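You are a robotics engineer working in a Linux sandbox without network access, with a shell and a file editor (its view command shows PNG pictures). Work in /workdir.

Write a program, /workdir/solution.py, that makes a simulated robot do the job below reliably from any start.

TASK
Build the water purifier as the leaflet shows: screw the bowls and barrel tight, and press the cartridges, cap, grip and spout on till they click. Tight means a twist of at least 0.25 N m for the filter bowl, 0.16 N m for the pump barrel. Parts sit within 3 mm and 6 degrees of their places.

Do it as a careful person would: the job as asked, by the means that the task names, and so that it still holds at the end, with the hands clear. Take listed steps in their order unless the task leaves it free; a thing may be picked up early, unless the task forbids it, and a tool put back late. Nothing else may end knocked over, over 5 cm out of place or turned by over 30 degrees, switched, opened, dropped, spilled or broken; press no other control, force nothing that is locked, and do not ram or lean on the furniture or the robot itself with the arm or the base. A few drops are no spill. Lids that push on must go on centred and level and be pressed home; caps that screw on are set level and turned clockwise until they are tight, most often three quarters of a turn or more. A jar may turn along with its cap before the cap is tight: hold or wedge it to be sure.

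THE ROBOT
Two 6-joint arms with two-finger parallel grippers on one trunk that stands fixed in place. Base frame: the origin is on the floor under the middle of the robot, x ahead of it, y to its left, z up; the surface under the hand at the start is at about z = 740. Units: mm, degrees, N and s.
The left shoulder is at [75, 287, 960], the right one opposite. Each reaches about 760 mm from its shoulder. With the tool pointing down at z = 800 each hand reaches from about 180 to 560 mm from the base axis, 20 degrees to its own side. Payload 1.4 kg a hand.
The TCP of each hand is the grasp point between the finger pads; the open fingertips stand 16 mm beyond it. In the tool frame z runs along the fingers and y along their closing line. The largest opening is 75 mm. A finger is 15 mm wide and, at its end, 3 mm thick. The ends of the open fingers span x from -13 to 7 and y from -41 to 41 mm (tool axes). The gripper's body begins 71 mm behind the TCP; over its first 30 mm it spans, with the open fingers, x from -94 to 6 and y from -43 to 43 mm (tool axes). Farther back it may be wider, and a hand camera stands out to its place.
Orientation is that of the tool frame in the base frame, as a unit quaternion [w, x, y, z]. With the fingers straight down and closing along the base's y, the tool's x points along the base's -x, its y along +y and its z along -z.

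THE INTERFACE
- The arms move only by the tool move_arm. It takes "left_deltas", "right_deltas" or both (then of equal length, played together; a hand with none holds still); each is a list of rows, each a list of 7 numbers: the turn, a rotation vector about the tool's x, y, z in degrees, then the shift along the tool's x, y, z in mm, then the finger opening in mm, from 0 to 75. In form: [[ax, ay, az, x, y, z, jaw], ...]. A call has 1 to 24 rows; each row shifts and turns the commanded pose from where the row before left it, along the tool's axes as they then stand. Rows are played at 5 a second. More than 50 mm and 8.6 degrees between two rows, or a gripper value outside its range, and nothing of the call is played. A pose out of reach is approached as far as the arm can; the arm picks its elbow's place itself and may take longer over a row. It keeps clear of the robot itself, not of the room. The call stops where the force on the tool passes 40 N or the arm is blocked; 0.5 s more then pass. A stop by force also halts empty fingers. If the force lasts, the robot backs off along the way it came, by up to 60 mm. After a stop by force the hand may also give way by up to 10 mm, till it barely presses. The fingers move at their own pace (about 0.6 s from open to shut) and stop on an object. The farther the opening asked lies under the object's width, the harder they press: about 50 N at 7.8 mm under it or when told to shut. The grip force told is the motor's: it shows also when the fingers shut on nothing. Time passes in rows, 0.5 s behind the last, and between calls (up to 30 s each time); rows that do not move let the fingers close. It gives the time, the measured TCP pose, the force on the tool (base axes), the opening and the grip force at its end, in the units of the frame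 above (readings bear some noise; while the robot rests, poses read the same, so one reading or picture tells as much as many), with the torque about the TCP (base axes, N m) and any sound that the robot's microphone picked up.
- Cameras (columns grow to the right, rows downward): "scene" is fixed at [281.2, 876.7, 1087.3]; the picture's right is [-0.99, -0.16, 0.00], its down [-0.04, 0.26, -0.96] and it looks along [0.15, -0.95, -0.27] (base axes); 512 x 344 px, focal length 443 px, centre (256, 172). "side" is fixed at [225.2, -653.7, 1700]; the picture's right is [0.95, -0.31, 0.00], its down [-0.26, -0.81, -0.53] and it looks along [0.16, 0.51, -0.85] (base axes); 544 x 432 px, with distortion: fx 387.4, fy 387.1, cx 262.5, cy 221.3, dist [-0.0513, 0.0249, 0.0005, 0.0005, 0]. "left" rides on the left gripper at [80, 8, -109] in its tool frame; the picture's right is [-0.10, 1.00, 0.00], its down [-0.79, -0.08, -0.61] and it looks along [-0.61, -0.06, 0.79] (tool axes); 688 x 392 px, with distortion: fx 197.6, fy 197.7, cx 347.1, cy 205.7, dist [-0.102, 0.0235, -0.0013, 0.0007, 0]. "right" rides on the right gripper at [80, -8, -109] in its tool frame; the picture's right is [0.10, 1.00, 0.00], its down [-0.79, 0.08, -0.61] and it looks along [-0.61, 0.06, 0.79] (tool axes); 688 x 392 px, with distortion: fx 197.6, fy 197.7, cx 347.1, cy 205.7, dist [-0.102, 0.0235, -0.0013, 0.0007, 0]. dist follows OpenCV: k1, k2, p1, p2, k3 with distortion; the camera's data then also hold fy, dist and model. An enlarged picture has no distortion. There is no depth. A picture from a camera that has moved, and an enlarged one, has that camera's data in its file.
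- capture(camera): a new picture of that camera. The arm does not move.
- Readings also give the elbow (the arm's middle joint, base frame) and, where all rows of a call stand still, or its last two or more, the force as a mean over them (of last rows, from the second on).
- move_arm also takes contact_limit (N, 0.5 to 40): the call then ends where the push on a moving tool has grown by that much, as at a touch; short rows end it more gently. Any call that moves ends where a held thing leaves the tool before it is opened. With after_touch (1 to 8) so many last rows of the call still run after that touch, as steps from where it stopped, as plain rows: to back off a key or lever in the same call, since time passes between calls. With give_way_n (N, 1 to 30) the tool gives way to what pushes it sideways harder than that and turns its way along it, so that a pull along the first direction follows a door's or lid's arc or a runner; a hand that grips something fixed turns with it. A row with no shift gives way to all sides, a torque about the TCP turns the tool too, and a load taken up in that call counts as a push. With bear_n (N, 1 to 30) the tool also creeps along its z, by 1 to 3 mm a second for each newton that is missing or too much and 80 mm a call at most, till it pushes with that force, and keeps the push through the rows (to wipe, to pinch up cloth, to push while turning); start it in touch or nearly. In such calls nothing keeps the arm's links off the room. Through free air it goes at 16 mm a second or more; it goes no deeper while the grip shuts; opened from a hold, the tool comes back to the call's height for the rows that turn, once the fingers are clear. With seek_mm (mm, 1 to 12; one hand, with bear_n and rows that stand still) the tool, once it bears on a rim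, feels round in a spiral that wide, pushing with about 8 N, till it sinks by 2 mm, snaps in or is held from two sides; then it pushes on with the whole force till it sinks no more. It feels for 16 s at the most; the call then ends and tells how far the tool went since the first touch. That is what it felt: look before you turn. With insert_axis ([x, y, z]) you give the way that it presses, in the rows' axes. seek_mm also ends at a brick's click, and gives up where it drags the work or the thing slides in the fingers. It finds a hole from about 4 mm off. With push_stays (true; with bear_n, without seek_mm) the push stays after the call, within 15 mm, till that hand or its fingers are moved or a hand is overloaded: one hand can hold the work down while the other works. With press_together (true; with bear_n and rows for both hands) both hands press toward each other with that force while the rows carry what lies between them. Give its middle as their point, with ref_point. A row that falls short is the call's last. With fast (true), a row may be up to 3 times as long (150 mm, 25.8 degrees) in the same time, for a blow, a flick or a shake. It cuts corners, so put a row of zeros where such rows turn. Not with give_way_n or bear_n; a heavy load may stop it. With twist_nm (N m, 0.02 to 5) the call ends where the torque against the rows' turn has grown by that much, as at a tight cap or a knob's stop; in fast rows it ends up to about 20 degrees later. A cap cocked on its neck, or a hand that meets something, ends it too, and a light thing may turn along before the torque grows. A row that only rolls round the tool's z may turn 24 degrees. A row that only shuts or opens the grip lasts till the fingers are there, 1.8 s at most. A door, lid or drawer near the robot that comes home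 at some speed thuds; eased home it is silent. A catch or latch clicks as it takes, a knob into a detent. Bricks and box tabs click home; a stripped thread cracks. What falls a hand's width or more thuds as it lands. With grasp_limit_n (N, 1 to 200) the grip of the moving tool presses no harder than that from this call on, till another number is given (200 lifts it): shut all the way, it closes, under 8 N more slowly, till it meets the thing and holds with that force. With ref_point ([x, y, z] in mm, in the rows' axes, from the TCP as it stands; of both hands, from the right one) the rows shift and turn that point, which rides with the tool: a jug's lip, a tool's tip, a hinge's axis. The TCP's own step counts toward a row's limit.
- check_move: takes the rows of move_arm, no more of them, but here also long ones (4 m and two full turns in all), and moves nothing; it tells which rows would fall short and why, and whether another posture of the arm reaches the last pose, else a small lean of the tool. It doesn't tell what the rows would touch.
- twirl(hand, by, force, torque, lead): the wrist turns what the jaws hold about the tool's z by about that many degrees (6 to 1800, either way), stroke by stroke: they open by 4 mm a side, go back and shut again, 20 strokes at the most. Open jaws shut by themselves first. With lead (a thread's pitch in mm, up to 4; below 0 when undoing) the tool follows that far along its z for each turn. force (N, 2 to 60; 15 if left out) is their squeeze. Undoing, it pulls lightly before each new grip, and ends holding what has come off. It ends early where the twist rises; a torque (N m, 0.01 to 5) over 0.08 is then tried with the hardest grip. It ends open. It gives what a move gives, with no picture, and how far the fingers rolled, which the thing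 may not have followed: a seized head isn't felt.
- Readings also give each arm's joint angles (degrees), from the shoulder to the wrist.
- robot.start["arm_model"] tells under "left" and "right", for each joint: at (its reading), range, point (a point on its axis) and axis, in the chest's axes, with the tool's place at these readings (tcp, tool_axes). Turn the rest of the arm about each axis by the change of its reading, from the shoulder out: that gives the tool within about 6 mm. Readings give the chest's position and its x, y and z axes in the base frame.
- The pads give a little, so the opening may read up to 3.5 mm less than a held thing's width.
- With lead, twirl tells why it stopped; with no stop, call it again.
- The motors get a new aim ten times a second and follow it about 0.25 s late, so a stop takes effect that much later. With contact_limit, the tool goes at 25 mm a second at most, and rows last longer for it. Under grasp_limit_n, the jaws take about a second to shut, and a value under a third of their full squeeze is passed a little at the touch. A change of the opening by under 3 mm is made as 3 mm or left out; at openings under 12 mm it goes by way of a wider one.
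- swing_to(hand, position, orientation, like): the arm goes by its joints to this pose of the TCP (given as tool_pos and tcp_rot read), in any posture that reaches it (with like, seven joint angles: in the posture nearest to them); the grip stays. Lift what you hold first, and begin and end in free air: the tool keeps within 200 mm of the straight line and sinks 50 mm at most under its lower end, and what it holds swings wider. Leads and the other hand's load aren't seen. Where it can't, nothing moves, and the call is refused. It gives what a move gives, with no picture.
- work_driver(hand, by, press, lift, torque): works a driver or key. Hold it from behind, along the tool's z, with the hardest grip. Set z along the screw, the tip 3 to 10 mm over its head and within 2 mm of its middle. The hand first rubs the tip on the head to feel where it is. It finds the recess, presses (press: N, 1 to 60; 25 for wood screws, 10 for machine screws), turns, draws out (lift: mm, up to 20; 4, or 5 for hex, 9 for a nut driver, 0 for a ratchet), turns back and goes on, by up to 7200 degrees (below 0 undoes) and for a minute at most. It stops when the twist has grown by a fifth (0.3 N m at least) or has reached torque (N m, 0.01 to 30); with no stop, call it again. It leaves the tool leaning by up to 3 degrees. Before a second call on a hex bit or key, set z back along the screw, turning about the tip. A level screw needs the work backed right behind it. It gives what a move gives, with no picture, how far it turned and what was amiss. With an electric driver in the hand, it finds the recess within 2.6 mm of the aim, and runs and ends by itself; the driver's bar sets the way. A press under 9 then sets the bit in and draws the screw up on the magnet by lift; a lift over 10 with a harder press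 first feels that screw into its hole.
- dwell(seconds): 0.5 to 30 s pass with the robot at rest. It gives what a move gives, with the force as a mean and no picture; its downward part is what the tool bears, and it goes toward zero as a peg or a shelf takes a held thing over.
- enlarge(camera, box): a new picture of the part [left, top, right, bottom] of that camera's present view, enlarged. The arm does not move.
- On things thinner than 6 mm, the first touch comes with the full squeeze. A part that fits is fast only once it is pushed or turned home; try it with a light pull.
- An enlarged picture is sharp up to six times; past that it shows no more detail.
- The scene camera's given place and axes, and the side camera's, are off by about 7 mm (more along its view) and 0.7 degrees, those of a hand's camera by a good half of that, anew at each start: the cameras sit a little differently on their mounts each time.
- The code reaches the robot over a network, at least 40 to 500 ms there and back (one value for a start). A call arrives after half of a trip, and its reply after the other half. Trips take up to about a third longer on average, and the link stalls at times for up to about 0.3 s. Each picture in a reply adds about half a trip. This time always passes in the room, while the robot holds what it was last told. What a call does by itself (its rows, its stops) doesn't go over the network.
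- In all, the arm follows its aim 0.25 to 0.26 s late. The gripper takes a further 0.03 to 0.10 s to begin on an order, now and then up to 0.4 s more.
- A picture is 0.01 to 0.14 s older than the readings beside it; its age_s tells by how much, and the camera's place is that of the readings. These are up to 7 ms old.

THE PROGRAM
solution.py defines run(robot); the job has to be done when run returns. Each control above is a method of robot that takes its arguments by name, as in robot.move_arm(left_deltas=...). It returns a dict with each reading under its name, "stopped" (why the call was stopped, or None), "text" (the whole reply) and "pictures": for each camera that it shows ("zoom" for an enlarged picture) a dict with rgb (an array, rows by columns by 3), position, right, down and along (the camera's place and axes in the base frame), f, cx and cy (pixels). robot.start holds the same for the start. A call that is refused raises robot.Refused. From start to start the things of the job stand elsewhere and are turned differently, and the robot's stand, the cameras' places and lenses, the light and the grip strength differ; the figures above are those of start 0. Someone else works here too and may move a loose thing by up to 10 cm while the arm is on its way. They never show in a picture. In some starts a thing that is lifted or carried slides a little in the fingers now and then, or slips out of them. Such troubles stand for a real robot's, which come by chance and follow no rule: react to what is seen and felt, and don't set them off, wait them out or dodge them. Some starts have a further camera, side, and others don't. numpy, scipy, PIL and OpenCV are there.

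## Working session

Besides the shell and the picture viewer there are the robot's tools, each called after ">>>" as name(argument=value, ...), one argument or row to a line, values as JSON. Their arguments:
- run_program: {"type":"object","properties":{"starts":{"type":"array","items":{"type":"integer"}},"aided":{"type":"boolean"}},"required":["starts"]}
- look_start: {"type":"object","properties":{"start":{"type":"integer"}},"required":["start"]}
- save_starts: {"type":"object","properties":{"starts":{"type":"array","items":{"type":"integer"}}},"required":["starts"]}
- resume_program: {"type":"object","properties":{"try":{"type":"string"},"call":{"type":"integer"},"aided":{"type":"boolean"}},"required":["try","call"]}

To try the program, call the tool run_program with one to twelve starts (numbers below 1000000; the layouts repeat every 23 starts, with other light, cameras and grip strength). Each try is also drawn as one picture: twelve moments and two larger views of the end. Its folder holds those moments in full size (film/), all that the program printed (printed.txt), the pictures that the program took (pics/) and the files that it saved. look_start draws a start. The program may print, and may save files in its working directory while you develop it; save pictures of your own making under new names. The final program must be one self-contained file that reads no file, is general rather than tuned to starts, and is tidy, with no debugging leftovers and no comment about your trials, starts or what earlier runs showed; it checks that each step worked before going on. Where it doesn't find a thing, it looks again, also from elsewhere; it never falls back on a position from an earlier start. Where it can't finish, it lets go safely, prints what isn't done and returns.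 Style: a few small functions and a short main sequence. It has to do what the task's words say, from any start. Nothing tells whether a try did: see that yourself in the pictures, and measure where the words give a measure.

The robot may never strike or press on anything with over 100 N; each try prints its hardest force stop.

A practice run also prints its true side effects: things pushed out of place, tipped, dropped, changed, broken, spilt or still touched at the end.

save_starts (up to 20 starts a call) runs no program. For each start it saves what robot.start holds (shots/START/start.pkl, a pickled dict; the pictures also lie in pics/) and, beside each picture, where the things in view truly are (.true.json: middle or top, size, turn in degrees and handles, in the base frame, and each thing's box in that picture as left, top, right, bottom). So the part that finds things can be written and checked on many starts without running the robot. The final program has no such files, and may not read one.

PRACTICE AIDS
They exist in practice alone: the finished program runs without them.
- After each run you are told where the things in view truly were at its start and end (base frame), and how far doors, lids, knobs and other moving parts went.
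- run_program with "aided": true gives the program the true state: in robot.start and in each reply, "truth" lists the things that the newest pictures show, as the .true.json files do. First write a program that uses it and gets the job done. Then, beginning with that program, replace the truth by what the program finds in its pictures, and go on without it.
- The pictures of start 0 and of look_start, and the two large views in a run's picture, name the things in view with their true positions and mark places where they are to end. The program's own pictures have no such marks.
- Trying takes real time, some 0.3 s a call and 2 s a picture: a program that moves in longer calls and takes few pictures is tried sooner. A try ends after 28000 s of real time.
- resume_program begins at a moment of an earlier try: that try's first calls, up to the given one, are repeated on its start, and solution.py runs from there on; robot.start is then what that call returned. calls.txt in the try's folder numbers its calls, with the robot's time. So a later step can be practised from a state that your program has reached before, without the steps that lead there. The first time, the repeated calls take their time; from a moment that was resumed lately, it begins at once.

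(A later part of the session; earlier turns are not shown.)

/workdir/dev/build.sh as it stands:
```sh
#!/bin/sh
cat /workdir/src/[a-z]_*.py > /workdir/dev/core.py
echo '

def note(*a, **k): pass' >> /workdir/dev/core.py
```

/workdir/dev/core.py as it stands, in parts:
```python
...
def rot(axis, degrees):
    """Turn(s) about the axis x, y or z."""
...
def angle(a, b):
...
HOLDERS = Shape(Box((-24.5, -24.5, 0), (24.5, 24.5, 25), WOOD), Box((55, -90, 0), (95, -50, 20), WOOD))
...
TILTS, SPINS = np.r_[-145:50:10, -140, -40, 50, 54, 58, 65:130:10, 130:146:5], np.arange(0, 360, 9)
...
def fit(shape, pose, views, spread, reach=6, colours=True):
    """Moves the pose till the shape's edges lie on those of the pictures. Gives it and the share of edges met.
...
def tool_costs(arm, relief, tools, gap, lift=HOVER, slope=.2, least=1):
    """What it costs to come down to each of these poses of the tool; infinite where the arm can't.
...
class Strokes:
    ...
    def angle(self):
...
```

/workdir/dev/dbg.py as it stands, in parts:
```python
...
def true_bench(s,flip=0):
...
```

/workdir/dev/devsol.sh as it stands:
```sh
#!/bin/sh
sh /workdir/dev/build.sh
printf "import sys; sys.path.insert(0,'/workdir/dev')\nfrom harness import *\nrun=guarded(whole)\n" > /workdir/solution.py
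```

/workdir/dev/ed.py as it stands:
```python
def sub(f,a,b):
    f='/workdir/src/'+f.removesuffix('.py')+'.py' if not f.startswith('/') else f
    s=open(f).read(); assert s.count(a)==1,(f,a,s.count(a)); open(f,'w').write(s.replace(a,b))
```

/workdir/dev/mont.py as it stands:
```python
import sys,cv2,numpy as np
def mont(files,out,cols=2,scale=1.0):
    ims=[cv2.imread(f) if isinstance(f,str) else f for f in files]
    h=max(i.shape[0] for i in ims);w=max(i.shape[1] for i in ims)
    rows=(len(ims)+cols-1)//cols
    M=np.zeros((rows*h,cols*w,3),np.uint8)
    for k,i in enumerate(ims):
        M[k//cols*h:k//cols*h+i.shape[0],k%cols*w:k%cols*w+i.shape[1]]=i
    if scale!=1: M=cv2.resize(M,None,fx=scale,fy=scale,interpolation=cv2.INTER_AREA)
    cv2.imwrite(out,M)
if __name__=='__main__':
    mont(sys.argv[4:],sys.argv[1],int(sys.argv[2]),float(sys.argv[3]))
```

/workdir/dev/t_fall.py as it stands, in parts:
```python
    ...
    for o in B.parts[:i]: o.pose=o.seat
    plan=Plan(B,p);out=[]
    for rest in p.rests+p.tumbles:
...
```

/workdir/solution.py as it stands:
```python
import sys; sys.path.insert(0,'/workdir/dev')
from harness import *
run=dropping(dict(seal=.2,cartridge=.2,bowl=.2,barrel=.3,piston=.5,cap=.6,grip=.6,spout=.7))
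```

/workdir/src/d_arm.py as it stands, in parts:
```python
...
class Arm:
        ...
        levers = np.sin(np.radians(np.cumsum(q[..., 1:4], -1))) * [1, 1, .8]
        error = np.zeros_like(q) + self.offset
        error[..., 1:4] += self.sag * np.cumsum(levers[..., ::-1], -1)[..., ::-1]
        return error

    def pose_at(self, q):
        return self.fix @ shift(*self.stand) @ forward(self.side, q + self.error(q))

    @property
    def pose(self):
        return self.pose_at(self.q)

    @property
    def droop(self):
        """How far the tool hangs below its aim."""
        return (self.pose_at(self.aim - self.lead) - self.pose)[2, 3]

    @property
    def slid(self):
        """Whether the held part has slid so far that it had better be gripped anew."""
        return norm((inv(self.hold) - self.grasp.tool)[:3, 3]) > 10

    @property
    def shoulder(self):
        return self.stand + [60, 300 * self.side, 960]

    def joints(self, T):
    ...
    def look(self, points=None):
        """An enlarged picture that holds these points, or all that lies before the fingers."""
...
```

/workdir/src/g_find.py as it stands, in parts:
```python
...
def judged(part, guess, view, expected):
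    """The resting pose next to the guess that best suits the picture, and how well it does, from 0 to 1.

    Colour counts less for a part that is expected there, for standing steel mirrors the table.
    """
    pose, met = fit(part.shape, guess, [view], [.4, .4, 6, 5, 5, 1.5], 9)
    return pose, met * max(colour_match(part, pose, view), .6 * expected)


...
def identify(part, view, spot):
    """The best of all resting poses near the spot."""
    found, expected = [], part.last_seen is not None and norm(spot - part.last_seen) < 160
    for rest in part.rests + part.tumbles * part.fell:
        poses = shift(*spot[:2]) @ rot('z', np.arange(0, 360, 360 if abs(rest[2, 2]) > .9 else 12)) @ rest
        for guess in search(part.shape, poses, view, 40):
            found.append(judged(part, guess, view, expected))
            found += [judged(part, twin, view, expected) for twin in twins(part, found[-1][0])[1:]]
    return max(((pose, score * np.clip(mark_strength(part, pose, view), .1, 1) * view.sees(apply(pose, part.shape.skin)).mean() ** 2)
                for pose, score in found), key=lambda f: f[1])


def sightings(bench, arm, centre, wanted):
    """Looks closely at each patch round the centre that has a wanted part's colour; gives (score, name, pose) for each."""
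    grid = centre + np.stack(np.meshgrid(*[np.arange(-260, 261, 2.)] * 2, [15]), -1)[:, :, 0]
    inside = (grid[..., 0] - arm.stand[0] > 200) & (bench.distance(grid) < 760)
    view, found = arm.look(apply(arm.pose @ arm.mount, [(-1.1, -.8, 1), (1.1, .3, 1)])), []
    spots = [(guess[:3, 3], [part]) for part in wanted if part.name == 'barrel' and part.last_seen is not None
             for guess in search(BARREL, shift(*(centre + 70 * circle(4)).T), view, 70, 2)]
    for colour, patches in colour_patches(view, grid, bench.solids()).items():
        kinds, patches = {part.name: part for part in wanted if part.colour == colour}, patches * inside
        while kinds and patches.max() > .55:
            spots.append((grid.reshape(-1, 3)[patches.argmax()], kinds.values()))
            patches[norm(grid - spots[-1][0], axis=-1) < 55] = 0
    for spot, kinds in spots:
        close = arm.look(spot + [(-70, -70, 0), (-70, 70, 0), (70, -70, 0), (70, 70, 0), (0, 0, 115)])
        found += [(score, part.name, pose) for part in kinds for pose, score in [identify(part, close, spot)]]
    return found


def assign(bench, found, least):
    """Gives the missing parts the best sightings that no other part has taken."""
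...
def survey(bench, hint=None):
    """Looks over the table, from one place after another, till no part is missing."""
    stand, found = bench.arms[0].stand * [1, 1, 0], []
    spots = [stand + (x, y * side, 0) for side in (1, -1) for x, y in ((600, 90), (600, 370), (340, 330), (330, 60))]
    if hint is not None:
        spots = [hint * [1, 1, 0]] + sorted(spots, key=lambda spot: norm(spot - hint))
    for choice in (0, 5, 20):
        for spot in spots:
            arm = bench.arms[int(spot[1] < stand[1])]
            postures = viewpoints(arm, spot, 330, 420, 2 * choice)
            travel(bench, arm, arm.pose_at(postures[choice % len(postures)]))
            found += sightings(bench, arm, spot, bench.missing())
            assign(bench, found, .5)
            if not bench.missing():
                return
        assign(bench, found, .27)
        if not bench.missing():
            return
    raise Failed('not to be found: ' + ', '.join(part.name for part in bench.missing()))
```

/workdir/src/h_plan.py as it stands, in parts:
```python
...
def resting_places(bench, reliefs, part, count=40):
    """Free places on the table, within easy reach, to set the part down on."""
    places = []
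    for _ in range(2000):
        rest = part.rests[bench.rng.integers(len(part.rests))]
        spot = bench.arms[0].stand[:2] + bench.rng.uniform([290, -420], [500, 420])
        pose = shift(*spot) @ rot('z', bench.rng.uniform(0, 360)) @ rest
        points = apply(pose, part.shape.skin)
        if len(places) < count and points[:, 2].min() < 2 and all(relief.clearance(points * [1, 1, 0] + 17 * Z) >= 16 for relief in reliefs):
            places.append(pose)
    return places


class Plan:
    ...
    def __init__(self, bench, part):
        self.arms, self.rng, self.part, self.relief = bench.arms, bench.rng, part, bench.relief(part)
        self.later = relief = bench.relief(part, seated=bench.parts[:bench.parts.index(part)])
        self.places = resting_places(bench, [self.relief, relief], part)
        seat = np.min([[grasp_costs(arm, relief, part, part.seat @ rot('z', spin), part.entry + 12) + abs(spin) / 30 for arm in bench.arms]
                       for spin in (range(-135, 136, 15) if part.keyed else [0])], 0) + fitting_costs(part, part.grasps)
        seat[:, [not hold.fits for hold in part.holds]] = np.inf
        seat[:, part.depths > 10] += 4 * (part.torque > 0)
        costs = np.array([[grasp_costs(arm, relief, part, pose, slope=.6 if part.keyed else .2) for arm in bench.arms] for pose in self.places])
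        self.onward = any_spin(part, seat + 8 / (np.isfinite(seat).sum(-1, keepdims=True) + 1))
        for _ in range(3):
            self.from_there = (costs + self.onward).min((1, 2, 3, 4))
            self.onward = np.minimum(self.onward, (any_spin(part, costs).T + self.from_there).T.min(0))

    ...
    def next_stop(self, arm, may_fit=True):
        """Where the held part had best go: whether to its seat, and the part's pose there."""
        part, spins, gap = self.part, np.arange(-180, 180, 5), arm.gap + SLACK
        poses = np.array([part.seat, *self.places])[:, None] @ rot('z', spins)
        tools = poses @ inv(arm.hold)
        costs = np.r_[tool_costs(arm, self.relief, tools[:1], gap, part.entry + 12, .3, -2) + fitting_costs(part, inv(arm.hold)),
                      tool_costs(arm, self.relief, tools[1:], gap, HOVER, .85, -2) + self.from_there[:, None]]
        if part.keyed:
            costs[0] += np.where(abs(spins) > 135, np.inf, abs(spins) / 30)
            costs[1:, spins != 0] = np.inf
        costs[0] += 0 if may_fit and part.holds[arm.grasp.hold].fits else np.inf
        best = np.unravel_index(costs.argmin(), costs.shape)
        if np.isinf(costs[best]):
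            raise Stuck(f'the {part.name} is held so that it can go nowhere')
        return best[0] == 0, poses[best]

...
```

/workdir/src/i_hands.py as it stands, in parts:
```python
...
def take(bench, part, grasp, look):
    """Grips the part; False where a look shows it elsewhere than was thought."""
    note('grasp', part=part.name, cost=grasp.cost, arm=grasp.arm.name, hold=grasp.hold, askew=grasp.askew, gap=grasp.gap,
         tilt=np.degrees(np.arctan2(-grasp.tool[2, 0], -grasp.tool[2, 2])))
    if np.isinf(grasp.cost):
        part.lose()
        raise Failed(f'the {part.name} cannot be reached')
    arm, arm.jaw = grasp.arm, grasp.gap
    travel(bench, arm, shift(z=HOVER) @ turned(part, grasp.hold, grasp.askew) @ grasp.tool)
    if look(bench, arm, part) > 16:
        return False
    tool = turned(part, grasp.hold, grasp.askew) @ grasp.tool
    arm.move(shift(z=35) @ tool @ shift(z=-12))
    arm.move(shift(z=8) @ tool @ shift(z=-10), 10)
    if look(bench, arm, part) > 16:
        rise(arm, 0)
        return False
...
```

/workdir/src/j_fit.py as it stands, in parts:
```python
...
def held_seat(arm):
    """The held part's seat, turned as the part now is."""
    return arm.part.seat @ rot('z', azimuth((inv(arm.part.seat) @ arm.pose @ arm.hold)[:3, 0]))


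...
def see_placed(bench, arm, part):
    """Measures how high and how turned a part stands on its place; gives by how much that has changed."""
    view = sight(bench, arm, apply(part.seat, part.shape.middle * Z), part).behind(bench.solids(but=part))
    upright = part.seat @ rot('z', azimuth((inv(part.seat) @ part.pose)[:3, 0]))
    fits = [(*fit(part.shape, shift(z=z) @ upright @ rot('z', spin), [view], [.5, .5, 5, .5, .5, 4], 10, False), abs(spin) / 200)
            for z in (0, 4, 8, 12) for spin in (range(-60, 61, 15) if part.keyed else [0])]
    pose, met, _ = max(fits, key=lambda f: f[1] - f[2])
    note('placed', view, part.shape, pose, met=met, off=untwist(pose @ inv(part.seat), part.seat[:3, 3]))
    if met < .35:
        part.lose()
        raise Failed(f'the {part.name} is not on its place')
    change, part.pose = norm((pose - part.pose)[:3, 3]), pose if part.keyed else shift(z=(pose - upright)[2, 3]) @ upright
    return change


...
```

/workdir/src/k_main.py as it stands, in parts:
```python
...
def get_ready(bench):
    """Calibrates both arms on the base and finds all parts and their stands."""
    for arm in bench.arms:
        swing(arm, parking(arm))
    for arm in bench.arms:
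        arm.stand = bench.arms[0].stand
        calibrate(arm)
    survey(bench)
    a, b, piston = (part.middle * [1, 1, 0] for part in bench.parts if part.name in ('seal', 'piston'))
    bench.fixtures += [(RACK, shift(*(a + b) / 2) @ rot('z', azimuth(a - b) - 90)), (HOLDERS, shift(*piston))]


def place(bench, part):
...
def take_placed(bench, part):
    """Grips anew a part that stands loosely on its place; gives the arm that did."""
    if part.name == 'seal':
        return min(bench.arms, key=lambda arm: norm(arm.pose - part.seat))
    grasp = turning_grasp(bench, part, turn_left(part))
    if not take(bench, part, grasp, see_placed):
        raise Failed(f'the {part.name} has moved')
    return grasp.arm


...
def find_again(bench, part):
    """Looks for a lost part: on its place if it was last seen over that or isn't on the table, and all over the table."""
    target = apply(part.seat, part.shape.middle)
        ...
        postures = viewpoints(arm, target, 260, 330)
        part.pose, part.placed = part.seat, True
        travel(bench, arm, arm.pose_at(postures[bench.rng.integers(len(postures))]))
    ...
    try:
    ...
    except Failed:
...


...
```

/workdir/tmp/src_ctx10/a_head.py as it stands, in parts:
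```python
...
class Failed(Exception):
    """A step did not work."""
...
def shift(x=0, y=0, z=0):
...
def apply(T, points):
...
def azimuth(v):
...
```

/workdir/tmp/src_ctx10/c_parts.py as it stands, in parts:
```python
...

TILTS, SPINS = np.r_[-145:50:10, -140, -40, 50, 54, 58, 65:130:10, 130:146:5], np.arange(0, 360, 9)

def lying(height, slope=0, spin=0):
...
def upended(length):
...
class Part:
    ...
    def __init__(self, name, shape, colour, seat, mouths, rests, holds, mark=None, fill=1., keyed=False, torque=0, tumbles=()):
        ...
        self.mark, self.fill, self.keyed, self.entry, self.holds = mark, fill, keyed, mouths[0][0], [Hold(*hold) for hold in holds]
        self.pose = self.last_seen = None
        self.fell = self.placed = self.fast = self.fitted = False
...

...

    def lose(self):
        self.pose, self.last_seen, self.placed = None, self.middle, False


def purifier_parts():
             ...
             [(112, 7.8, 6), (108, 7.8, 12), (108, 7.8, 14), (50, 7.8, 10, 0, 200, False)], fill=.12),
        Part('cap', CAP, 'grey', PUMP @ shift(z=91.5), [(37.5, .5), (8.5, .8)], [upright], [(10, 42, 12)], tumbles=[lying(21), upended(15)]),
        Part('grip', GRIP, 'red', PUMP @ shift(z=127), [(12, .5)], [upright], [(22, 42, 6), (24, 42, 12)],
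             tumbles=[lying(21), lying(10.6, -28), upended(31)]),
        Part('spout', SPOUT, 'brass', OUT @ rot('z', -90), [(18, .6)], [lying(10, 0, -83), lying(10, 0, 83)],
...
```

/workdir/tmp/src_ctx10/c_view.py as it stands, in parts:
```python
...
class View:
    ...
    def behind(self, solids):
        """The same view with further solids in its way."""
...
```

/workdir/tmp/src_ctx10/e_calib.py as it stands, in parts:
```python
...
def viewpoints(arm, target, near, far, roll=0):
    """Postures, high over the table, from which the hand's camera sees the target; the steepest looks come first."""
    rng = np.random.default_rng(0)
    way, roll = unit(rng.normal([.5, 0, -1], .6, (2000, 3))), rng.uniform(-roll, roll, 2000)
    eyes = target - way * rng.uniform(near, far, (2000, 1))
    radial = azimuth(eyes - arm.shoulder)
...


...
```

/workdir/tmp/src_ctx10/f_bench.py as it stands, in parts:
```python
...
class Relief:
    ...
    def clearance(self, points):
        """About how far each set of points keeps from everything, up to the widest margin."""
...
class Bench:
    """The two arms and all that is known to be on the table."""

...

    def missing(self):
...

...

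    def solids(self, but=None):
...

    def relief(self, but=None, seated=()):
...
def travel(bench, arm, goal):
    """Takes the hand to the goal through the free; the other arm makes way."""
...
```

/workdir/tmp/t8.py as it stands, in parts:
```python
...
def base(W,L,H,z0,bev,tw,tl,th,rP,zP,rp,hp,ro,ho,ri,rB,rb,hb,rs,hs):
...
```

```bash
cd /workdir/dev; cat > e2.py <<'E'
from ed import sub
sub('h_plan','range(-135, 136, 15) if part.keyed','range(-105, 106, 15) if part.keyed')
sub('h_plan','np.where(abs(spins) > 135,','np.where(abs(spins) > 115,')
sub('h_plan','''    """Free places on the table, within easy reach, to set the part down on."""
    places = []
    for _ in range(2000):
        rest = part.rests[bench.rng.integers(len(part.rests))]
        spot = bench.arms[0].stand[:2] + bench.rng.uniform([290, -420], [500, 420])
        pose = shift(*spot) @ rot('z', bench.rng.uniform(0, 360)) @ rest
        points = apply(pose, part.shape.skin)
        if len(places) < count and points[:, 2].min() < 2 and all(relief.clearance(points * [1, 1, 0] + 17 * Z) >= 16 for relief in reliefs):
            places.append(pose)
    return places
''','''    """Free places on the table to set the part down on: within easy reach, and not where it would hide the base."""
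    places, rests = [], [rest for rest in part.postures if rest[2, 2] > -.9]
    for _ in range(2000):
        spot = bench.arms[0].stand[:2] + bench.rng.uniform([290, -440], [500, 440])
        pose = shift(*spot) @ rot('z', bench.rng.uniform(0, 360)) @ rests[bench.rng.integers(len(rests))]
        points = apply(pose, part.shape.skin)
        if len(places) < count and points[:, 2].min() < 2 and (abs(spot) > [30, 110] + points[:, 2].max()).any():
            if all(relief.clearance(points * [1, 1, 0] + 17 * Z) >= 16 for relief in reliefs):
                places.append(pose)
    return places
''')
sub('c_parts','''    def lose(self):
        self.pose, self.last_seen, self.placed = None, self.middle, False
''','''    @property
    def postures(self):
        return self.rests + self.tumbles * self.fell

    def seat_like(self, pose):
        """The seat, turned as that pose is."""
        return self.seat @ rot('z', azimuth((inv(self.seat) @ pose)[:3, 0]))

    def lose(self):
        self.pose, self.last_pose, self.last_seen, self.placed = None, self.pose, self.middle, False
''')
sub('c_parts','self.pose = self.last_seen = None','self.pose = self.last_pose = self.last_seen = None')
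sub('c_parts','np.r_[-145:50:10, -140, -40,','np.r_[-145:50:10, -140, -130, -40,')
sub('c_parts',"[upright], [(10, 42, 12)], tumbles=[lying(21), upended(15)]),","[upright],\n             [(10, 42, 12), (5, 42, 14, 0, 200, False)], tumbles=[lying(21), upended(15)]),")
sub('c_parts',"""[upright], [(22, 42, 6), (24, 42, 12)],
             tumbles=""","""[upright],
             [(22, 42, 6), (24, 42, 12), (6, 24, 8, 0, 200, False)], tumbles=""")
sub('j_fit',"""    return arm.part.seat @ rot('z', azimuth((inv(arm.part.seat) @ arm.pose @ arm.hold)[:3, 0]))""","""    return arm.part.seat_like(arm.pose @ arm.hold)""")
sub('j_fit','''    """The held part's seat, turned as the part now is."""
''','')
sub('j_fit',"upright = part.seat @ rot('z', azimuth((inv(part.seat) @ part.pose)[:3, 0]))","upright = part.seat_like(part.pose)")
sub('k_main',"part.pose, part.placed = part.seat, True","part.pose, part.placed = part.seat_like(part.last_pose), True")
sub('k_main','''    if not take(bench, part, grasp, see_placed):
''','''    if np.isinf(grasp.cost):
        part.placed = False
        raise Failed(f'the {part.name} cannot be turned as it stands')
    if not take(bench, part, grasp, see_placed):
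''')
sub('g_find','for rest in part.rests + part.tumbles * part.fell:','for rest in part.postures:')
sub('g_find','''            travel(bench, arm, arm.pose_at(postures[choice % len(postures)]))
            found += sightings(bench, arm, spot, bench.missing())
            assign(bench, found, .5)
''','''            if len(postures):
                travel(bench, arm, arm.pose_at(postures[choice % len(postures)]))
                found += sightings(bench, arm, spot, bench.missing())
                assign(bench, found, .5)
''')
E
python3 e2.py; sh build.sh; sed -i 's/    plan=Plan(B,p);out=\[\]/    p.fell=True;plan=Plan(B,p);out=[]/' t_fall.py; (time python3 t_fall.py 8) 2>&1 | head -8 & python3 t_fall.py 9; wait
```

```text
grip 13 tilt  0 8/0 8/0 8/0 8/0 11/0 8/0 8/0 8/0
grip 13 tilt 90 20/1 17/1 14/0 17/0 14/0 14/0 11/0 14/0
grip 13 tilt 62 15/0 X570 12/1 X551 10/1 16/0 X530 15/0
grip 13 tilt180 21/2 X606 21/2 21/2 26/2 23/2 X614 21/2
cap 13 tilt  0 10/0 10/0 10/0 10/0 11/0 10/0 10/0 10/0
cap 13 tilt 90 25/1 21/0 19/0 23/0 21/1 16/0 16/0 12/0
cap 13 tilt180 X543 X400 X570 X586 X551 X389 X458 X530
cap 2 tilt  0 10/0 10/0 11/0 11/0 10/0 10/0 11/0 10/0
cap 2 tilt 90 21/0 16/0 X661 20/0 12/0 19/0 17/0 X620
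cap 2 tilt180 X381 X342 X430 X623 X481 X411 X357 X597

real	0m20.365s
grip 2 tilt  0 8/0 8/0 9/0 9/0 8/0 8/0 9/0 8/0
grip 2 tilt 90 17/1 14/0 X661 14/0 12/0 14/0 14/0 X620
grip 2 tilt 62 13/1 9/0 12/1 X623 8/0 10/0 11/0 14/0
grip 2 tilt180 X698 21/2 21/2 X640 21/2 21/2 21/2 21/2
```

```bash
cd /workdir/dev; cat > t_cap.py <<'E'
from dbg import *
import core
B=true_bench(2);p=B.parts[8];rel=B.relief(p);a=B.arms[0]
T=np.arange(-180,180,2)
for spot,depth in((10,12),(5,12),(5,14),(3,14),(7.5,8),(2,14)):
  print(spot,depth)
  for rest in p.rests+p.tumbles:
    ok=np.zeros(len(T),bool)
    for yaw in range(0,360,45):
      for xy in((-180,300),(-60,330),(-20,420)):
        G=shift(z=spot)@rot('z',SPINS)@rot('y',180-T[:,None])@shift(2.8-.3*depth,0,-depth)
        ok|=np.isfinite(tool_costs(a,rel,shift(*xy)@rot('z',yaw)@rest@G,56)).any(1)
    e=np.flatnonzero(np.diff(np.r_[0,ok,0]));print('  ',int(angle(rest[:3,2],Z)),[(T[i],T[j-1]) for i,j in zip(e[::2],e[1::2])])
E
python3 t_cap.py | sed 's/np.int64//g'
```

```text
10 12
   0 [((-32), (52))]
   90 [((-128), (-34)), ((52), (146))]
   179 [((-180), (-142)), ((150), (178))]
5 12
   0 [((-30), (38))]
   90 [((-128), (-34)), ((52), (146))]
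   179 [((-180), (-128)), ((148), (178))]
5 14
   0 [((-32), (52))]
   90 [((-128), (-32)), ((52), (148))]
   179 [((-180), (-126)), ((146), (178))]
3 14
   0 [((-30), (36))]
   90 [((-128), (-32)), ((52), (148))]
   179 [((-180), (-126)), ((146), (178))]
7.5 8
   0 [((-30), (12))]
   90 [((-128), (-34)), ((52), (146))]
   179 [((-180), (-168)), ((150), (178))]
2 14
   0 [((-30), (22))]
   90 [((-128), (-32)), ((52), (148))]
   179 [((-180), (-126)), ((146), (178))]
```

```bash
cd /workdir/dev; cat > e3.py <<'E'
from ed import sub
sub('c_parts','-140, -130, -40,','-140, -127, -40,')
sub('g_find','''    pose, met = fit(part.shape, guess, [view], [.4, .4, 6, 5, 5, 1.5], 9)
''','''    perched = part.fell and apply(guess, part.shape.skin)[:, 2].min() > 12
    pose, met = fit(part.shape, guess, [view], [6, 6, 6, 5, 5, 4] if perched else [.4, .4, 6, 5, 5, 1.5], 9)
''')
sub('g_find',"poses = shift(*spot[:2]) @ rot('z', np.arange","poses = shift(*spot) @ rot('z', np.arange")
sub('g_find','''            spots.append((grid.reshape(-1, 3)[patches.argmax()], kinds.values()))
            patches[norm(grid - spots[-1][0], axis=-1) < 55] = 0
    for spot, kinds in spots:
        close = arm.look(spot + [(-70, -70, 0), (-70, 70, 0), (70, -70, 0), (70, 70, 0), (0, 0, 115)])
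''','''            spots.append((grid.reshape(-1, 3)[patches.argmax()] * [1, 1, 0], kinds.values()))
            patches[norm(grid - spots[-1][0], axis=-1) < 57] = 0
    spots += [(ledge, [part]) for part in wanted if part.fell for ledge in bench.ledges if norm(ledge - centre) < 200]
    for spot, kinds in spots:
        close = arm.look(spot + [(-70, -70, 15), (-70, 70, 15), (70, -70, 15), (70, 70, 15), (0, 0, 130)]).behind(bench.solids())
''')
sub('g_find','''    """Looks closely at each patch round the centre that has a wanted part's colour; gives (score, name, pose) for each."""''',
'''    """Looks closely at each place round the centre where a wanted part may be; gives (score, name, pose) for each."""''')
sub('f_bench','''np.random.default_rng(0)
''','''np.random.default_rng(0)
        self.ledges = [np.array([0, y, 25.8]) for y in (-105, -20, 65, 130)]
''')
sub('f_bench','''"""The two arms and all that is known to be on the table."""''','''"""The two arms and all that is known to be on the table; ledges: raised places that a part may fall onto."""''')
sub('k_main','''(HOLDERS, shift(*piston))]
''','''(HOLDERS, shift(*piston))]
    bench.ledges.append(piston + 25 * Z)
''')
E
python3 e3.py; sh build.sh; python3 t_fall.py 8 | grep 180 & python3 dry.py 1 3; wait; grep -h FELL ../runs/051*/log.txt | cut -d' ' -f4- | sort | head -40; head -c 1500 t_id4.py
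```

```text
cap 13 tilt180 29/1 22/1 X570 29/1 X551 24/1 22/1 X530
cap 2 tilt180 22/1 22/1 22/1 X623 22/1 22/1 22/1 23/1
1 OK 46s  bow:g SEA:g SEA:g SED:g CAR:g*2 BOW:g*4 BOW:g~[bowl has slid in the fingers @place]g*2 BAR:g~g*2 PIS:g CAP:g~ GRI:g SPO:g*3
3 OK 61s  sed:g SEA:g SEA:g SED:g~g CAR:[right arm cannot reach there @place>bring>pick_up>take>move>follow]g*2 BOW:g*5 BOW:g*2 BAR:g*3~g*5 PIS:g CAP:g GRI:g SPO:g*3
n=barrel cap c=[-25.1 498.4 6.9] yaw=-168.00 tilt=180
n=barrel cap c=[-37.1 498.3 -732.2] yaw=148.00 tilt=180
n=barrel cap c=[-57.2 159.0 7.3] yaw=58.00 tilt=0
n=barrel cap c=[-61.3 328.2 7.3] yaw=52.00 tilt=0
n=filter bowl c=[-116.1 -179.6 26.9] yaw=146.00 tilt=90
n=filter bowl c=[-156.1 254.3 54.8] yaw=-124.00 tilt=0
n=filter bowl c=[-231.1 -230.7 27.8] yaw=11.00 tilt=90
n=filter bowl c=[7.9 24.4 83.9] yaw=140.00 tilt=0
n=pump grip c=[-131.2 345.0 15.3] yaw=26.00 tilt=180
n=pump grip c=[-166.7 -14.7 15.1] yaw=-73.00 tilt=180
n=pump grip c=[-93.3 322.2 15.3] yaw=-17.00 tilt=180
n=pump grip c=[272.6 250.5 17.0] yaw=-28.00 tilt=61
n=pump piston c=[59.4 220.0 88.0] yaw=-93.00 tilt=0
n=pump piston c=[78.2 282.0 23.7] yaw=-20.00 tilt=107
n=purifier spout c=[-135.5 -124.0 8.7] yaw=30.00 tilt=91
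n=purifier spout c=[-52.2 448.0 7.3] yaw=-6.00 tilt=91
n=sediment cartridge c=[-71.6 -24.7 17.7] yaw=-24.00 tilt=90
n=sediment cartridge c=[-76.4 -95.5 16.0] yaw=165.00 tilt=90
n=sediment cartridge c=[18.0 -16.5 43.2] yaw=103.00 tilt=91
import sys; sys.path.insert(0,'/workdir/dev')
from dbg import *
import collections
R=pickle.load(open('/workdir/tmp/id.pkl','rb'));P={p.name:p for p in purifier_parts()}
C={};M=collections.defaultdict(list);D=collections.defaultdict(list);lose=[]
for s,i,k,name,yaw,c,dist,r in R:
    if s not in C: C={s:load_views(f'/workdir/runs/013_start{s}/log.pkl')[2]}
    if dist>55: continue
    right=[n for n in r if n==name or n==name.split()[-1]]
    if not right: continue
    w=max(r,key=lambda n:r[n][1])
    if w!=right[0] and r[w][1]>.2: lose.append((s,i,right[0][:4],round(r[right[0]][1],2),w[:4],round(r[w][1],2)))
    for n,(pose,met) in r.items():
        if P[n].mark and met>.25:
            m=mark_strength(P[n],pose,C[s][i]);M[n[:4],name.split()[0][:4] if 'cart' in name else name[-4:]].append(m)
            if n==right[0] and norm((apply(pose,P[n].shape.middle)-c)[:2])<14: D[s,n[:4],int(c[1])].append((int(azimuth(pose[:3,2])),round(float(m),2),i))
print([tuple(map(str,l)) for l in lose])
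for k in sorted(M): print(k,len(M[k]),np.percentile(M[k],[0,15,50,85,100]))
for k,v in D.items():
    if max(abs(wrap(a[0]-v[0][0])) for a in v)>10: print(k,v)
```

```bash
cd /workdir; sh dev/devsol.sh; cat solution.py; df -h . | tail -1; du -sh runs
```

```text
import sys; sys.path.insert(0,'/workdir/dev')
from harness import *
run=guarded(whole)
/dev/vda        252G  5.2G   77G   7% /
3.7G	runs
```

>>> run_program(
  starts=[24,26,29,32,33,34,36,54,73,76,81,83],
)

```text
start 24: the program ran to its end; ended at 1999 s after 1213 calls; force stops 0; side effects: none; picture: runs/052_start24/film.png
truly, at the start (base frame, mm): bowl seal middle [450.0, -188.0, 752.0], turned -90.0 degrees; bowl seal middle [450.0, -272.0, 752.0], turned -90.0 degrees; pump piston middle [560.0, 310.0, 806.0], turned -90.0 degrees; sediment cartridge middle [422.0, -71.0, 756.0], turned 31.0 degrees; carbon cartridge middle [568.0, -220.0, 756.0], turned -117.0 degrees; filter bowl middle [622.0, 120.0, 767.0], turned -17.0 degrees; filter bowl middle [630.0, 9.0, 767.0], turned 8.0 degrees; pump barrel middle [521.0, 251.0, 756.0], turned -17.0 degrees; barrel cap middle [369.0, 370.0, 747.0], turned -33.0 degrees; pump grip middle [512.0, 403.0, 755.0], turned 12.0 degrees; purifier spout middle [426.0, 53.0, 747.0], turned 78.0 degrees
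truly, at the end (base frame, mm): bowl seal middle [509.0, 95.0, 768.0], turned -131.0 degrees; bowl seal middle [509.0, 9.0, 768.0], turned -143.0 degrees; pump piston middle [510.0, 175.0, 842.0], turned -98.0 degrees; sediment cartridge middle [510.0, 95.0, 824.0], turned -45.0 degrees; carbon cartridge middle [509.0, 9.0, 824.0], turned 6.0 degrees; filter bowl middle [510.0, 10.0, 824.0], turned -166.0 degrees; filter bowl middle [510.0, 95.0, 824.0], turned 170.0 degrees; pump barrel middle [510.0, 175.0, 816.0], turned 111.0 degrees; barrel cap middle [510.0, 175.0, 865.0], turned 30.0 degrees; pump grip middle [510.0, 175.0, 909.0], turned 23.0 degrees; purifier spout middle [510.0, -75.0, 811.0], turned -90.0 degrees
Trying again: the seal has hooked on its boss.
The purifier is built.

start 26: the program ran to its end; ended at 545 s after 319 calls; force stops 0; side effects: none; picture: runs/052_start26/film.png
truly, at the start (base frame, mm): bowl seal middle [450.0, -88.0, 752.0], turned -90.0 degrees; bowl seal middle [450.0, -172.0, 752.0], turned -90.0 degrees; pump piston middle [560.0, 410.0, 806.0], turned -90.0 degrees; sediment cartridge middle [645.0, 24.0, 756.0], turned 123.0 degrees; carbon cartridge middle [623.0, -245.0, 756.0], turned -66.0 degrees; filter bowl middle [416.0, 96.0, 767.0], turned -133.0 degrees; filter bowl middle [445.0, -320.0, 767.0], turned 30.0 degrees; pump barrel middle [659.0, 259.0, 756.0], turned -171.0 degrees; barrel cap middle [481.0, 410.0, 747.0], turned -114.0 degrees; pump grip middle [648.0, 429.0, 755.0], turned 29.0 degrees; purifier spout middle [369.0, 370.0, 747.0], turned 109.0 degrees
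truly, at the end (base frame, mm): bowl seal middle [510.0, 196.0, 778.0], turned -112.0 degrees; bowl seal middle [450.0, -172.0, 752.0], turned -90.0 degrees; pump piston middle [560.0, 410.0, 806.0], turned -90.0 degrees; sediment cartridge middle [328.0, 161.0, 780.0], turned 88.0 degrees; carbon cartridge middle [623.0, -245.0, 756.0], turned -66.0 degrees; filter bowl middle [416.0, 96.0, 767.0], turned -133.0 degrees; filter bowl middle [445.0, -320.0, 767.0], turned 30.0 degrees; pump barrel middle [659.0, 259.0, 756.0], turned -171.0 degrees; barrel cap middle [481.0, 410.0, 747.0], turned -114.0 degrees; pump grip middle [648.0, 429.0, 755.0], turned 29.0 degrees; purifier spout middle [369.0, 370.0, 747.0], turned 109.0 degrees; leaflet middle [859.0, 160.0, 873.0], turned -83.0 degrees
Trying again: the seal has hooked on its boss.
Trying again: the seal slipped out of the fingers.
Trying again: the seal has hooked on its boss.
Trying again: the seal slipped out of the fingers.
Trying again: the seal has hooked on its boss.
Trying again: the seal slipped out of the fingers.
Trying again: the seal has hooked on its boss.
EXC n k['why'] and NR[NOW[0]]>3: raise RuntimeError('dev: given up')
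                                                                       ^^^^^^^^^^^^^^^^^^^^^^^^^^^^^^^^^^^
RuntimeError: dev: given up

start 29: the program ran to its end; ended at 1164 s after 647 calls; force stops 0; side effects: none; picture: runs/052_start29/film.png
truly, at the start (base frame, mm): bowl seal middle [450.0, -188.0, 752.0], turned -90.0 degrees; bowl seal middle [450.0, -272.0, 752.0], turned -90.0 degrees; pump piston middle [560.0, 310.0, 806.0], turned -90.0 degrees; sediment cartridge middle [311.0, -117.0, 756.0], turned 173.0 degrees; carbon cartridge middle [709.0, -66.0, 756.0], turned -12.0 degrees; filter bowl middle [649.0, 160.0, 767.0], turned -1.0 degrees; filter bowl middle [550.0, -305.0, 767.0], turned 2.0 degrees; pump barrel middle [680.0, 58.0, 756.0], turned -27.0 degrees; barrel cap middle [363.0, 279.0, 747.0], turned 75.0 degrees; pump grip middle [446.0, 123.0, 755.0], turned -127.0 degrees; purifier spout middle [582.0, -28.0, 747.0], turned -17.0 degrees
truly, at the end (base frame, mm): bowl seal middle [510.0, 95.0, 768.0], turned -37.0 degrees; bowl seal middle [509.0, 10.0, 768.0], turned -75.0 degrees; pump piston middle [560.0, 310.0, 806.0], turned -90.0 degrees; sediment cartridge middle [510.0, 94.0, 824.0], turned -127.0 degrees; carbon cartridge middle [405.0, -11.0, 757.0], turned 34.0 degrees; filter bowl middle [649.0, 160.0, 767.0], turned -1.0 degrees; filter bowl middle [550.0, -305.0, 767.0], turned 2.0 degrees; pump barrel middle [455.0, 413.0, 790.0], turned 139.0 degrees; barrel cap middle [363.0, 279.0, 747.0], turned 75.0 degrees; pump grip middle [339.0, 75.0, 755.0], turned 121.0 degrees; purifier spout middle [482.0, -391.0, 747.0], turned -24.0 degrees
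Trying again: the carbon cartridge is not on its place.
Trying again: the carbon cartridge cannot be reached.
Trying again: the carbon cartridge cannot be reached.
Trying again: the carbon cartridge cannot be reached.
Trying again: the carbon cartridge cannot be reached.
Trying again: the carbon cartridge cannot be reached.
Trying again: the carbon cartridge cannot be reached.
EXC n k['why'] and NR[NOW[0]]>3: raise RuntimeError('dev: given up')
                                                                       ^^^^^^^^^^^^^^^^^^^^^^^^^^^^^^^^^^^
RuntimeError: dev: given up

start 32: the program ran to its end; ended at 1555 s after 741 calls; force stops 0; side effects: wp bowl0 on the floor; picture: runs/052_start32/film.png
truly, at the start (base frame, mm): bowl seal middle [450.0, -288.0, 752.0], turned -90.0 degrees; bowl seal middle [450.0, -372.0, 752.0], turned -90.0 degrees; pump piston middle [560.0, 210.0, 806.0], turned -90.0 degrees; sediment cartridge middle [484.0, -487.0, 756.0], turned -31.0 degrees; carbon cartridge middle [637.0, -284.0, 756.0], turned -6.0 degrees; filter bowl middle [612.0, -196.0, 767.0], turned 21.0 degrees; filter bowl middle [633.0, -411.0, 767.0], turned 118.0 degrees; pump barrel middle [296.0, -8.0, 756.0], turned 96.0 degrees; barrel cap middle [291.0, 379.0, 747.0], turned 15.0 degrees; pump grip middle [409.0, 282.0, 755.0], turned 70.0 degrees; purifier spout middle [431.0, 31.0, 747.0], turned 133.0 degrees
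truly, at the end (base frame, mm): bowl seal middle [510.0, -90.0, 768.0], turned -56.0 degrees; bowl seal middle [510.0, -5.0, 768.0], turned -69.0 degrees; pump piston middle [560.0, 210.0, 806.0], turned -90.0 degrees; sediment cartridge middle [510.0, -6.0, 824.0], turned -133.0 degrees; carbon cartridge middle [510.0, -91.0, 825.0], turned -116.0 degrees; filter bowl middle [54.0, -482.0, 27.0], turned -66.0 degrees; filter bowl middle [633.0, -411.0, 767.0], turned 118.0 degrees; pump barrel middle [296.0, -8.0, 756.0], turned 96.0 degrees; barrel cap middle [291.0, 379.0, 747.0], turned 15.0 degrees; pump grip middle [409.0, 282.0, 755.0], turned 70.0 degrees; purifier spout middle [362.0, -138.0, 747.0], turned -150.0 degrees
Trying again: not to be found: bowl.
Trying again: not to be found: bowl.
Trying again: not to be found: bowl.
Trying again: not to be found: bowl.
EXC n k['why'] and NR[NOW[0]]>3: raise RuntimeError('dev: given up')
                                                                       ^^^^^^^^^^^^^^^^^^^^^^^^^^^^^^^^^^^
RuntimeError: dev: given up

start 33: the program ran to its end; ended at 2171 s after 1268 calls; force stops 0; side effects: none; picture: runs/052_start33/film.png
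truly, at the start (base frame, mm): bowl seal middle [450.0, -388.0, 752.0], turned -90.0 degrees; bowl seal middle [450.0, -472.0, 752.0], turned -90.0 degrees; pump piston middle [560.0, 110.0, 806.0], turned -90.0 degrees; sediment cartridge middle [443.0, -284.0, 757.0], turned -151.0 degrees; carbon cartridge middle [695.0, -203.0, 756.0], turned -69.0 degrees; filter bowl middle [697.0, -58.0, 767.0], turned 90.0 degrees; filter bowl middle [287.0, -362.0, 767.0], turned 11.0 degrees; pump barrel middle [598.0, -16.0, 756.0], turned 12.0 degrees; barrel cap middle [396.0, 55.0, 747.0], turned 13.0 degrees; pump grip middle [526.0, 284.0, 755.0], turned 149.0 degrees; purifier spout middle [258.0, 62.0, 747.0], turned -139.0 degrees
truly, at the end (base frame, mm): bowl seal middle [510.0, -105.0, 768.0], turned -66.0 degrees; bowl seal middle [509.0, -190.0, 768.0], turned -56.0 degrees; pump piston middle [510.0, -25.0, 842.0], turned -105.0 degrees; sediment cartridge middle [510.0, -106.0, 824.0], turned -127.0 degrees; carbon cartridge middle [510.0, -190.0, 824.0], turned 80.0 degrees; filter bowl middle [510.0, -105.0, 824.0], turned 174.0 degrees; filter bowl middle [510.0, -190.0, 824.0], turned -102.0 degrees; pump barrel middle [510.0, -25.0, 816.0], turned 45.0 degrees; barrel cap middle [510.0, -25.0, 865.0], turned -71.0 degrees; pump grip middle [510.0, -25.0, 909.0], turned 150.0 degrees; purifier spout middle [510.0, -275.0, 811.0], turned -90.0 degrees
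The purifier is built.

start 34: the program ran to its end; ended at 1932 s after 1094 calls; force stops 0; side effects: none; picture: runs/052_start34/film.png
truly, at the start (base frame, mm): bowl seal middle [450.0, -388.0, 752.0], turned -90.0 degrees; bowl seal middle [450.0, -472.0, 752.0], turned -90.0 degrees; pump piston middle [560.0, 110.0, 806.0], turned -90.0 degrees; sediment cartridge middle [720.0, -470.0, 756.0], turned 126.0 degrees; carbon cartridge middle [264.0, -315.0, 756.0], turned -80.0 degrees; filter bowl middle [613.0, -216.0, 767.0], turned -108.0 degrees; filter bowl middle [586.0, -370.0, 767.0], turned -138.0 degrees; pump barrel middle [630.0, -61.0, 756.0], turned 164.0 degrees; barrel cap middle [383.0, -176.0, 747.0], turned 50.0 degrees; pump grip middle [467.0, 89.0, 755.0], turned -166.0 degrees; purifier spout middle [362.0, 43.0, 747.0], turned 177.0 degrees
truly, at the end (base frame, mm): bowl seal middle [509.0, -105.0, 768.0], turned -43.0 degrees; bowl seal middle [510.0, -190.0, 768.0], turned -47.0 degrees; pump piston middle [509.0, -25.0, 842.0], turned -110.0 degrees; sediment cartridge middle [510.0, -105.0, 825.0], turned 4.0 degrees; carbon cartridge middle [510.0, -190.0, 824.0], turned 154.0 degrees; filter bowl middle [510.0, -105.0, 824.0], turned 176.0 degrees; filter bowl middle [510.0, -190.0, 824.0], turned -166.0 degrees; pump barrel middle [510.0, -25.0, 816.0], turned 66.0 degrees; barrel cap middle [510.0, -25.0, 865.0], turned 127.0 degrees; pump grip middle [510.0, -25.0, 909.0], turned -176.0 degrees; purifier spout middle [509.0, -275.0, 811.0], turned -92.0 degrees
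The purifier is built.

start 36: the program ran to its end; ended at 2024 s after 1143 calls; force stops 0; side effects: none; picture: runs/052_start36/film.png
truly, at the start (base frame, mm): bowl seal middle [450.0, -388.0, 752.0], turned -90.0 degrees; bowl seal middle [450.0, -472.0, 752.0], turned -90.0 degrees; pump piston middle [560.0, 110.0, 806.0], turned -90.0 degrees; sediment cartridge middle [578.0, -396.0, 757.0], turned -105.0 degrees; carbon cartridge middle [548.0, -328.0, 757.0], turned -70.0 degrees; filter bowl middle [670.0, -273.0, 767.0], turned 77.0 degrees; filter bowl middle [560.0, -533.0, 767.0], turned 122.0 degrees; pump barrel middle [299.0, 71.0, 756.0], turned -7.0 degrees; barrel cap middle [446.0, -164.0, 747.0], turned -90.0 degrees; pump grip middle [706.0, -35.0, 755.0], turned 146.0 degrees; purifier spout middle [344.0, -91.0, 747.0], turned -58.0 degrees
truly, at the end (base frame, mm): bowl seal middle [510.0, -190.0, 768.0], turned -70.0 degrees; bowl seal middle [510.0, -106.0, 768.0], turned -71.0 degrees; pump piston middle [511.0, -25.0, 842.0], turned -110.0 degrees; sediment cartridge middle [509.0, -105.0, 824.0], turned -51.0 degrees; carbon cartridge middle [510.0, -190.0, 824.0], turned -93.0 degrees; filter bowl middle [510.0, -105.0, 824.0], turned 149.0 degrees; filter bowl middle [510.0, -190.0, 824.0], turned 46.0 degrees; pump barrel middle [510.0, -25.0, 816.0], turned 18.0 degrees; barrel cap middle [510.0, -25.0, 865.0], turned -75.0 degrees; pump grip middle [511.0, -25.0, 909.0], turned 141.0 degrees; purifier spout middle [510.0, -275.0, 811.0], turned -90.0 degrees
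Trying again: the right arm cannot reach there.
The purifier is built.

start 54: the program ran to its end; ended at 2009 s after 1138 calls; force stops 0; side effects: none; picture: runs/052_start54/film.png
truly, at the start (base frame, mm): bowl seal middle [450.0, -288.0, 752.0], turned -90.0 degrees; bowl seal middle [450.0, -372.0, 752.0], turned -90.0 degrees; pump piston middle [560.0, 210.0, 806.0], turned -90.0 degrees; sediment cartridge middle [777.0, -368.0, 756.0], turned -107.0 degrees; carbon cartridge middle [427.0, -133.0, 756.0], turned -5.0 degrees; filter bowl middle [571.0, -229.0, 767.0], turned 164.0 degrees; filter bowl middle [624.0, -47.0, 767.0], turned 95.0 degrees; pump barrel middle [397.0, 29.0, 756.0], turned 64.0 degrees; barrel cap middle [443.0, 198.0, 747.0], turned 37.0 degrees; pump grip middle [650.0, 211.0, 755.0], turned 32.0 degrees; purifier spout middle [490.0, 414.0, 747.0], turned -3.0 degrees
truly, at the end (base frame, mm): bowl seal middle [509.0, -5.0, 768.0], turned -49.0 degrees; bowl seal middle [510.0, -91.0, 768.0], turned -53.0 degrees; pump piston middle [510.0, 75.0, 842.0], turned -104.0 degrees; sediment cartridge middle [510.0, -5.0, 824.0], turned 16.0 degrees; carbon cartridge middle [510.0, -90.0, 824.0], turned -118.0 degrees; filter bowl middle [510.0, -90.0, 824.0], turned -180.0 degrees; filter bowl middle [510.0, -5.0, 824.0], turned 137.0 degrees; pump barrel middle [510.0, 75.0, 816.0], turned 144.0 degrees; barrel cap middle [510.0, 75.0, 865.0], turned 97.0 degrees; pump grip middle [510.0, 75.0, 909.0], turned 17.0 degrees; purifier spout middle [510.0, -175.0, 811.0], turned -90.0 degrees
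The purifier is built.

start 73: the program ran to its end; ended at 1979 s after 1102 calls; force stops 0; side effects: none; picture: runs/052_start73/film.png
truly, at the start (base frame, mm): bowl seal middle [450.0, -188.0, 752.0], turned -90.0 degrees; bowl seal middle [450.0, -272.0, 752.0], turned -90.0 degrees; pump piston middle [560.0, 310.0, 806.0], turned -90.0 degrees; sediment cartridge middle [546.0, -396.0, 756.0], turned -1.0 degrees; carbon cartridge middle [548.0, -239.0, 756.0], turned -24.0 degrees; filter bowl middle [662.0, -378.0, 767.0], turned 126.0 degrees; filter bowl middle [647.0, -210.0, 767.0], turned 103.0 degrees; pump barrel middle [661.0, 34.0, 756.0], turned -25.0 degrees; barrel cap middle [452.0, 96.0, 747.0], turned -168.0 degrees; pump grip middle [610.0, 179.0, 755.0], turned -146.0 degrees; purifier spout middle [317.0, 209.0, 747.0], turned -147.0 degrees
truly, at the end (base frame, mm): bowl seal middle [510.0, 95.0, 768.0], turned -128.0 degrees; bowl seal middle [509.0, 10.0, 768.0], turned -23.0 degrees; pump piston middle [510.0, 175.0, 842.0], turned -109.0 degrees; sediment cartridge middle [510.0, 95.0, 824.0], turned -148.0 degrees; carbon cartridge middle [509.0, 8.0, 825.0], turned -134.0 degrees; filter bowl middle [510.0, 10.0, 824.0], turned -145.0 degrees; filter bowl middle [510.0, 95.0, 824.0], turned -84.0 degrees; pump barrel middle [510.0, 175.0, 816.0], turned -95.0 degrees; barrel cap middle [510.0, 175.0, 865.0], turned 143.0 degrees; pump grip middle [510.0, 175.0, 909.0], turned -105.0 degrees; purifier spout middle [510.0, -75.0, 811.0], turned -90.0 degrees
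Trying again: the barrel slipped out of the fingers.
The purifier is built.

start 76: the program ran to its end; ended at 1958 s after 1031 calls; force stops 0; side effects: none; picture: runs/052_start76/film.png
truly, at the start (base frame, mm): bowl seal middle [450.0, -288.0, 752.0], turned -90.0 degrees; bowl seal middle [450.0, -372.0, 752.0], turned -90.0 degrees; pump piston middle [560.0, 210.0, 806.0], turned -90.0 degrees; sediment cartridge middle [398.0, -79.0, 756.0], turned -111.0 degrees; carbon cartridge middle [282.0, -100.0, 756.0], turned 150.0 degrees; filter bowl middle [608.0, -10.0, 767.0], turned -49.0 degrees; filter bowl middle [658.0, -157.0, 767.0], turned 80.0 degrees; pump barrel middle [672.0, 307.0, 756.0], turned -90.0 degrees; barrel cap middle [373.0, 239.0, 747.0], turned 6.0 degrees; pump grip middle [497.0, 429.0, 755.0], turned -146.0 degrees; purifier spout middle [379.0, 79.0, 747.0], turned 42.0 degrees
truly, at the end (base frame, mm): bowl seal middle [510.0, -90.0, 768.0], turned -50.0 degrees; bowl seal middle [509.0, -5.0, 768.0], turned -53.0 degrees; pump piston middle [511.0, 75.0, 842.0], turned -105.0 degrees; sediment cartridge middle [510.0, -5.0, 824.0], turned 0.0 degrees; carbon cartridge middle [510.0, -90.0, 824.0], turned -178.0 degrees; filter bowl middle [510.0, -5.0, 824.0], turned -12.0 degrees; filter bowl middle [510.0, -90.0, 824.0], turned -26.0 degrees; pump barrel middle [510.0, 75.0, 816.0], turned 68.0 degrees; barrel cap middle [510.0, 75.0, 865.0], turned 61.0 degrees; pump grip middle [511.0, 75.0, 909.0], turned -150.0 degrees; purifier spout middle [510.0, -175.0, 811.0], turned -91.0 degrees
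The purifier is built.

start 81: the program ran to its end; ended at 2150 s after 1158 calls; force stops 0; side effects: none; picture: runs/052_start81/film.png
truly, at the start (base frame, mm): bowl seal middle [450.0, -388.0, 752.0], turned -90.0 degrees; bowl seal middle [450.0, -472.0, 752.0], turned -90.0 degrees; pump piston middle [560.0, 110.0, 806.0], turned -90.0 degrees; sediment cartridge middle [639.0, -414.0, 756.0], turned -101.0 degrees; carbon cartridge middle [767.0, -356.0, 756.0], turned -136.0 degrees; filter bowl middle [310.0, -350.0, 767.0], turned 7.0 degrees; filter bowl middle [454.0, -306.0, 767.0], turned 132.0 degrees; pump barrel middle [306.0, -186.0, 756.0], turned -68.0 degrees; barrel cap middle [406.0, -5.0, 747.0], turned -25.0 degrees; pump grip middle [438.0, 69.0, 755.0], turned 134.0 degrees; purifier spout middle [671.0, -184.0, 747.0], turned 146.0 degrees
truly, at the end (base frame, mm): bowl seal middle [510.0, -105.0, 768.0], turned -86.0 degrees; bowl seal middle [509.0, -190.0, 768.0], turned -83.0 degrees; pump piston middle [509.0, -25.0, 842.0], turned -104.0 degrees; sediment cartridge middle [510.0, -105.0, 824.0], turned -143.0 degrees; carbon cartridge middle [510.0, -190.0, 824.0], turned 93.0 degrees; filter bowl middle [510.0, -105.0, 824.0], turned 141.0 degrees; filter bowl middle [510.0, -190.0, 824.0], turned -152.0 degrees; pump barrel middle [510.0, -25.0, 816.0], turned -144.0 degrees; barrel cap middle [510.0, -25.0, 865.0], turned -83.0 degrees; pump grip middle [509.0, -25.0, 909.0], turned 105.0 degrees; purifier spout middle [510.0, -275.0, 811.0], turned -91.0 degrees
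Trying again: the barrel slipped out of the fingers.
The purifier is built.

start 83: the program ran to its end; ended at 2087 s after 1004 calls; force stops 0; side effects: none; picture: runs/052_start83/film.png
truly, at the start (base frame, mm): bowl seal middle [450.0, -288.0, 752.0], turned -90.0 degrees; bowl seal middle [450.0, -372.0, 752.0], turned -90.0 degrees; pump piston middle [560.0, 210.0, 806.0], turned -90.0 degrees; sediment cartridge middle [630.0, -290.0, 756.0], turned -148.0 degrees; carbon cartridge middle [601.0, -443.0, 756.0], turned 51.0 degrees; filter bowl middle [668.0, -95.0, 767.0], turned -143.0 degrees; filter bowl middle [331.0, -361.0, 767.0], turned -12.0 degrees; pump barrel middle [513.0, 178.0, 756.0], turned 45.0 degrees; barrel cap middle [397.0, 163.0, 747.0], turned 29.0 degrees; pump grip middle [419.0, 258.0, 755.0], turned 29.0 degrees; purifier spout middle [697.0, 31.0, 747.0], turned -88.0 degrees
truly, at the end (base frame, mm): bowl seal middle [510.0, -90.0, 768.0], turned -82.0 degrees; bowl seal middle [510.0, -5.0, 768.0], turned -74.0 degrees; pump piston middle [510.0, 75.0, 842.0], turned -104.0 degrees; sediment cartridge middle [511.0, -5.0, 825.0], turned -110.0 degrees; carbon cartridge middle [510.0, -90.0, 824.0], turned 140.0 degrees; filter bowl middle [510.0, -5.0, 824.0], turned -110.0 degrees; filter bowl middle [510.0, -90.0, 824.0], turned 145.0 degrees; pump barrel middle [510.0, 75.0, 816.0], turned -15.0 degrees; barrel cap middle [510.0, 75.0, 865.0], turned 87.0 degrees; pump grip middle [510.0, 75.0, 909.0], turned 74.0 degrees; purifier spout middle [510.0, -175.0, 811.0], turned -90.0 degrees
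The purifier is built.
```

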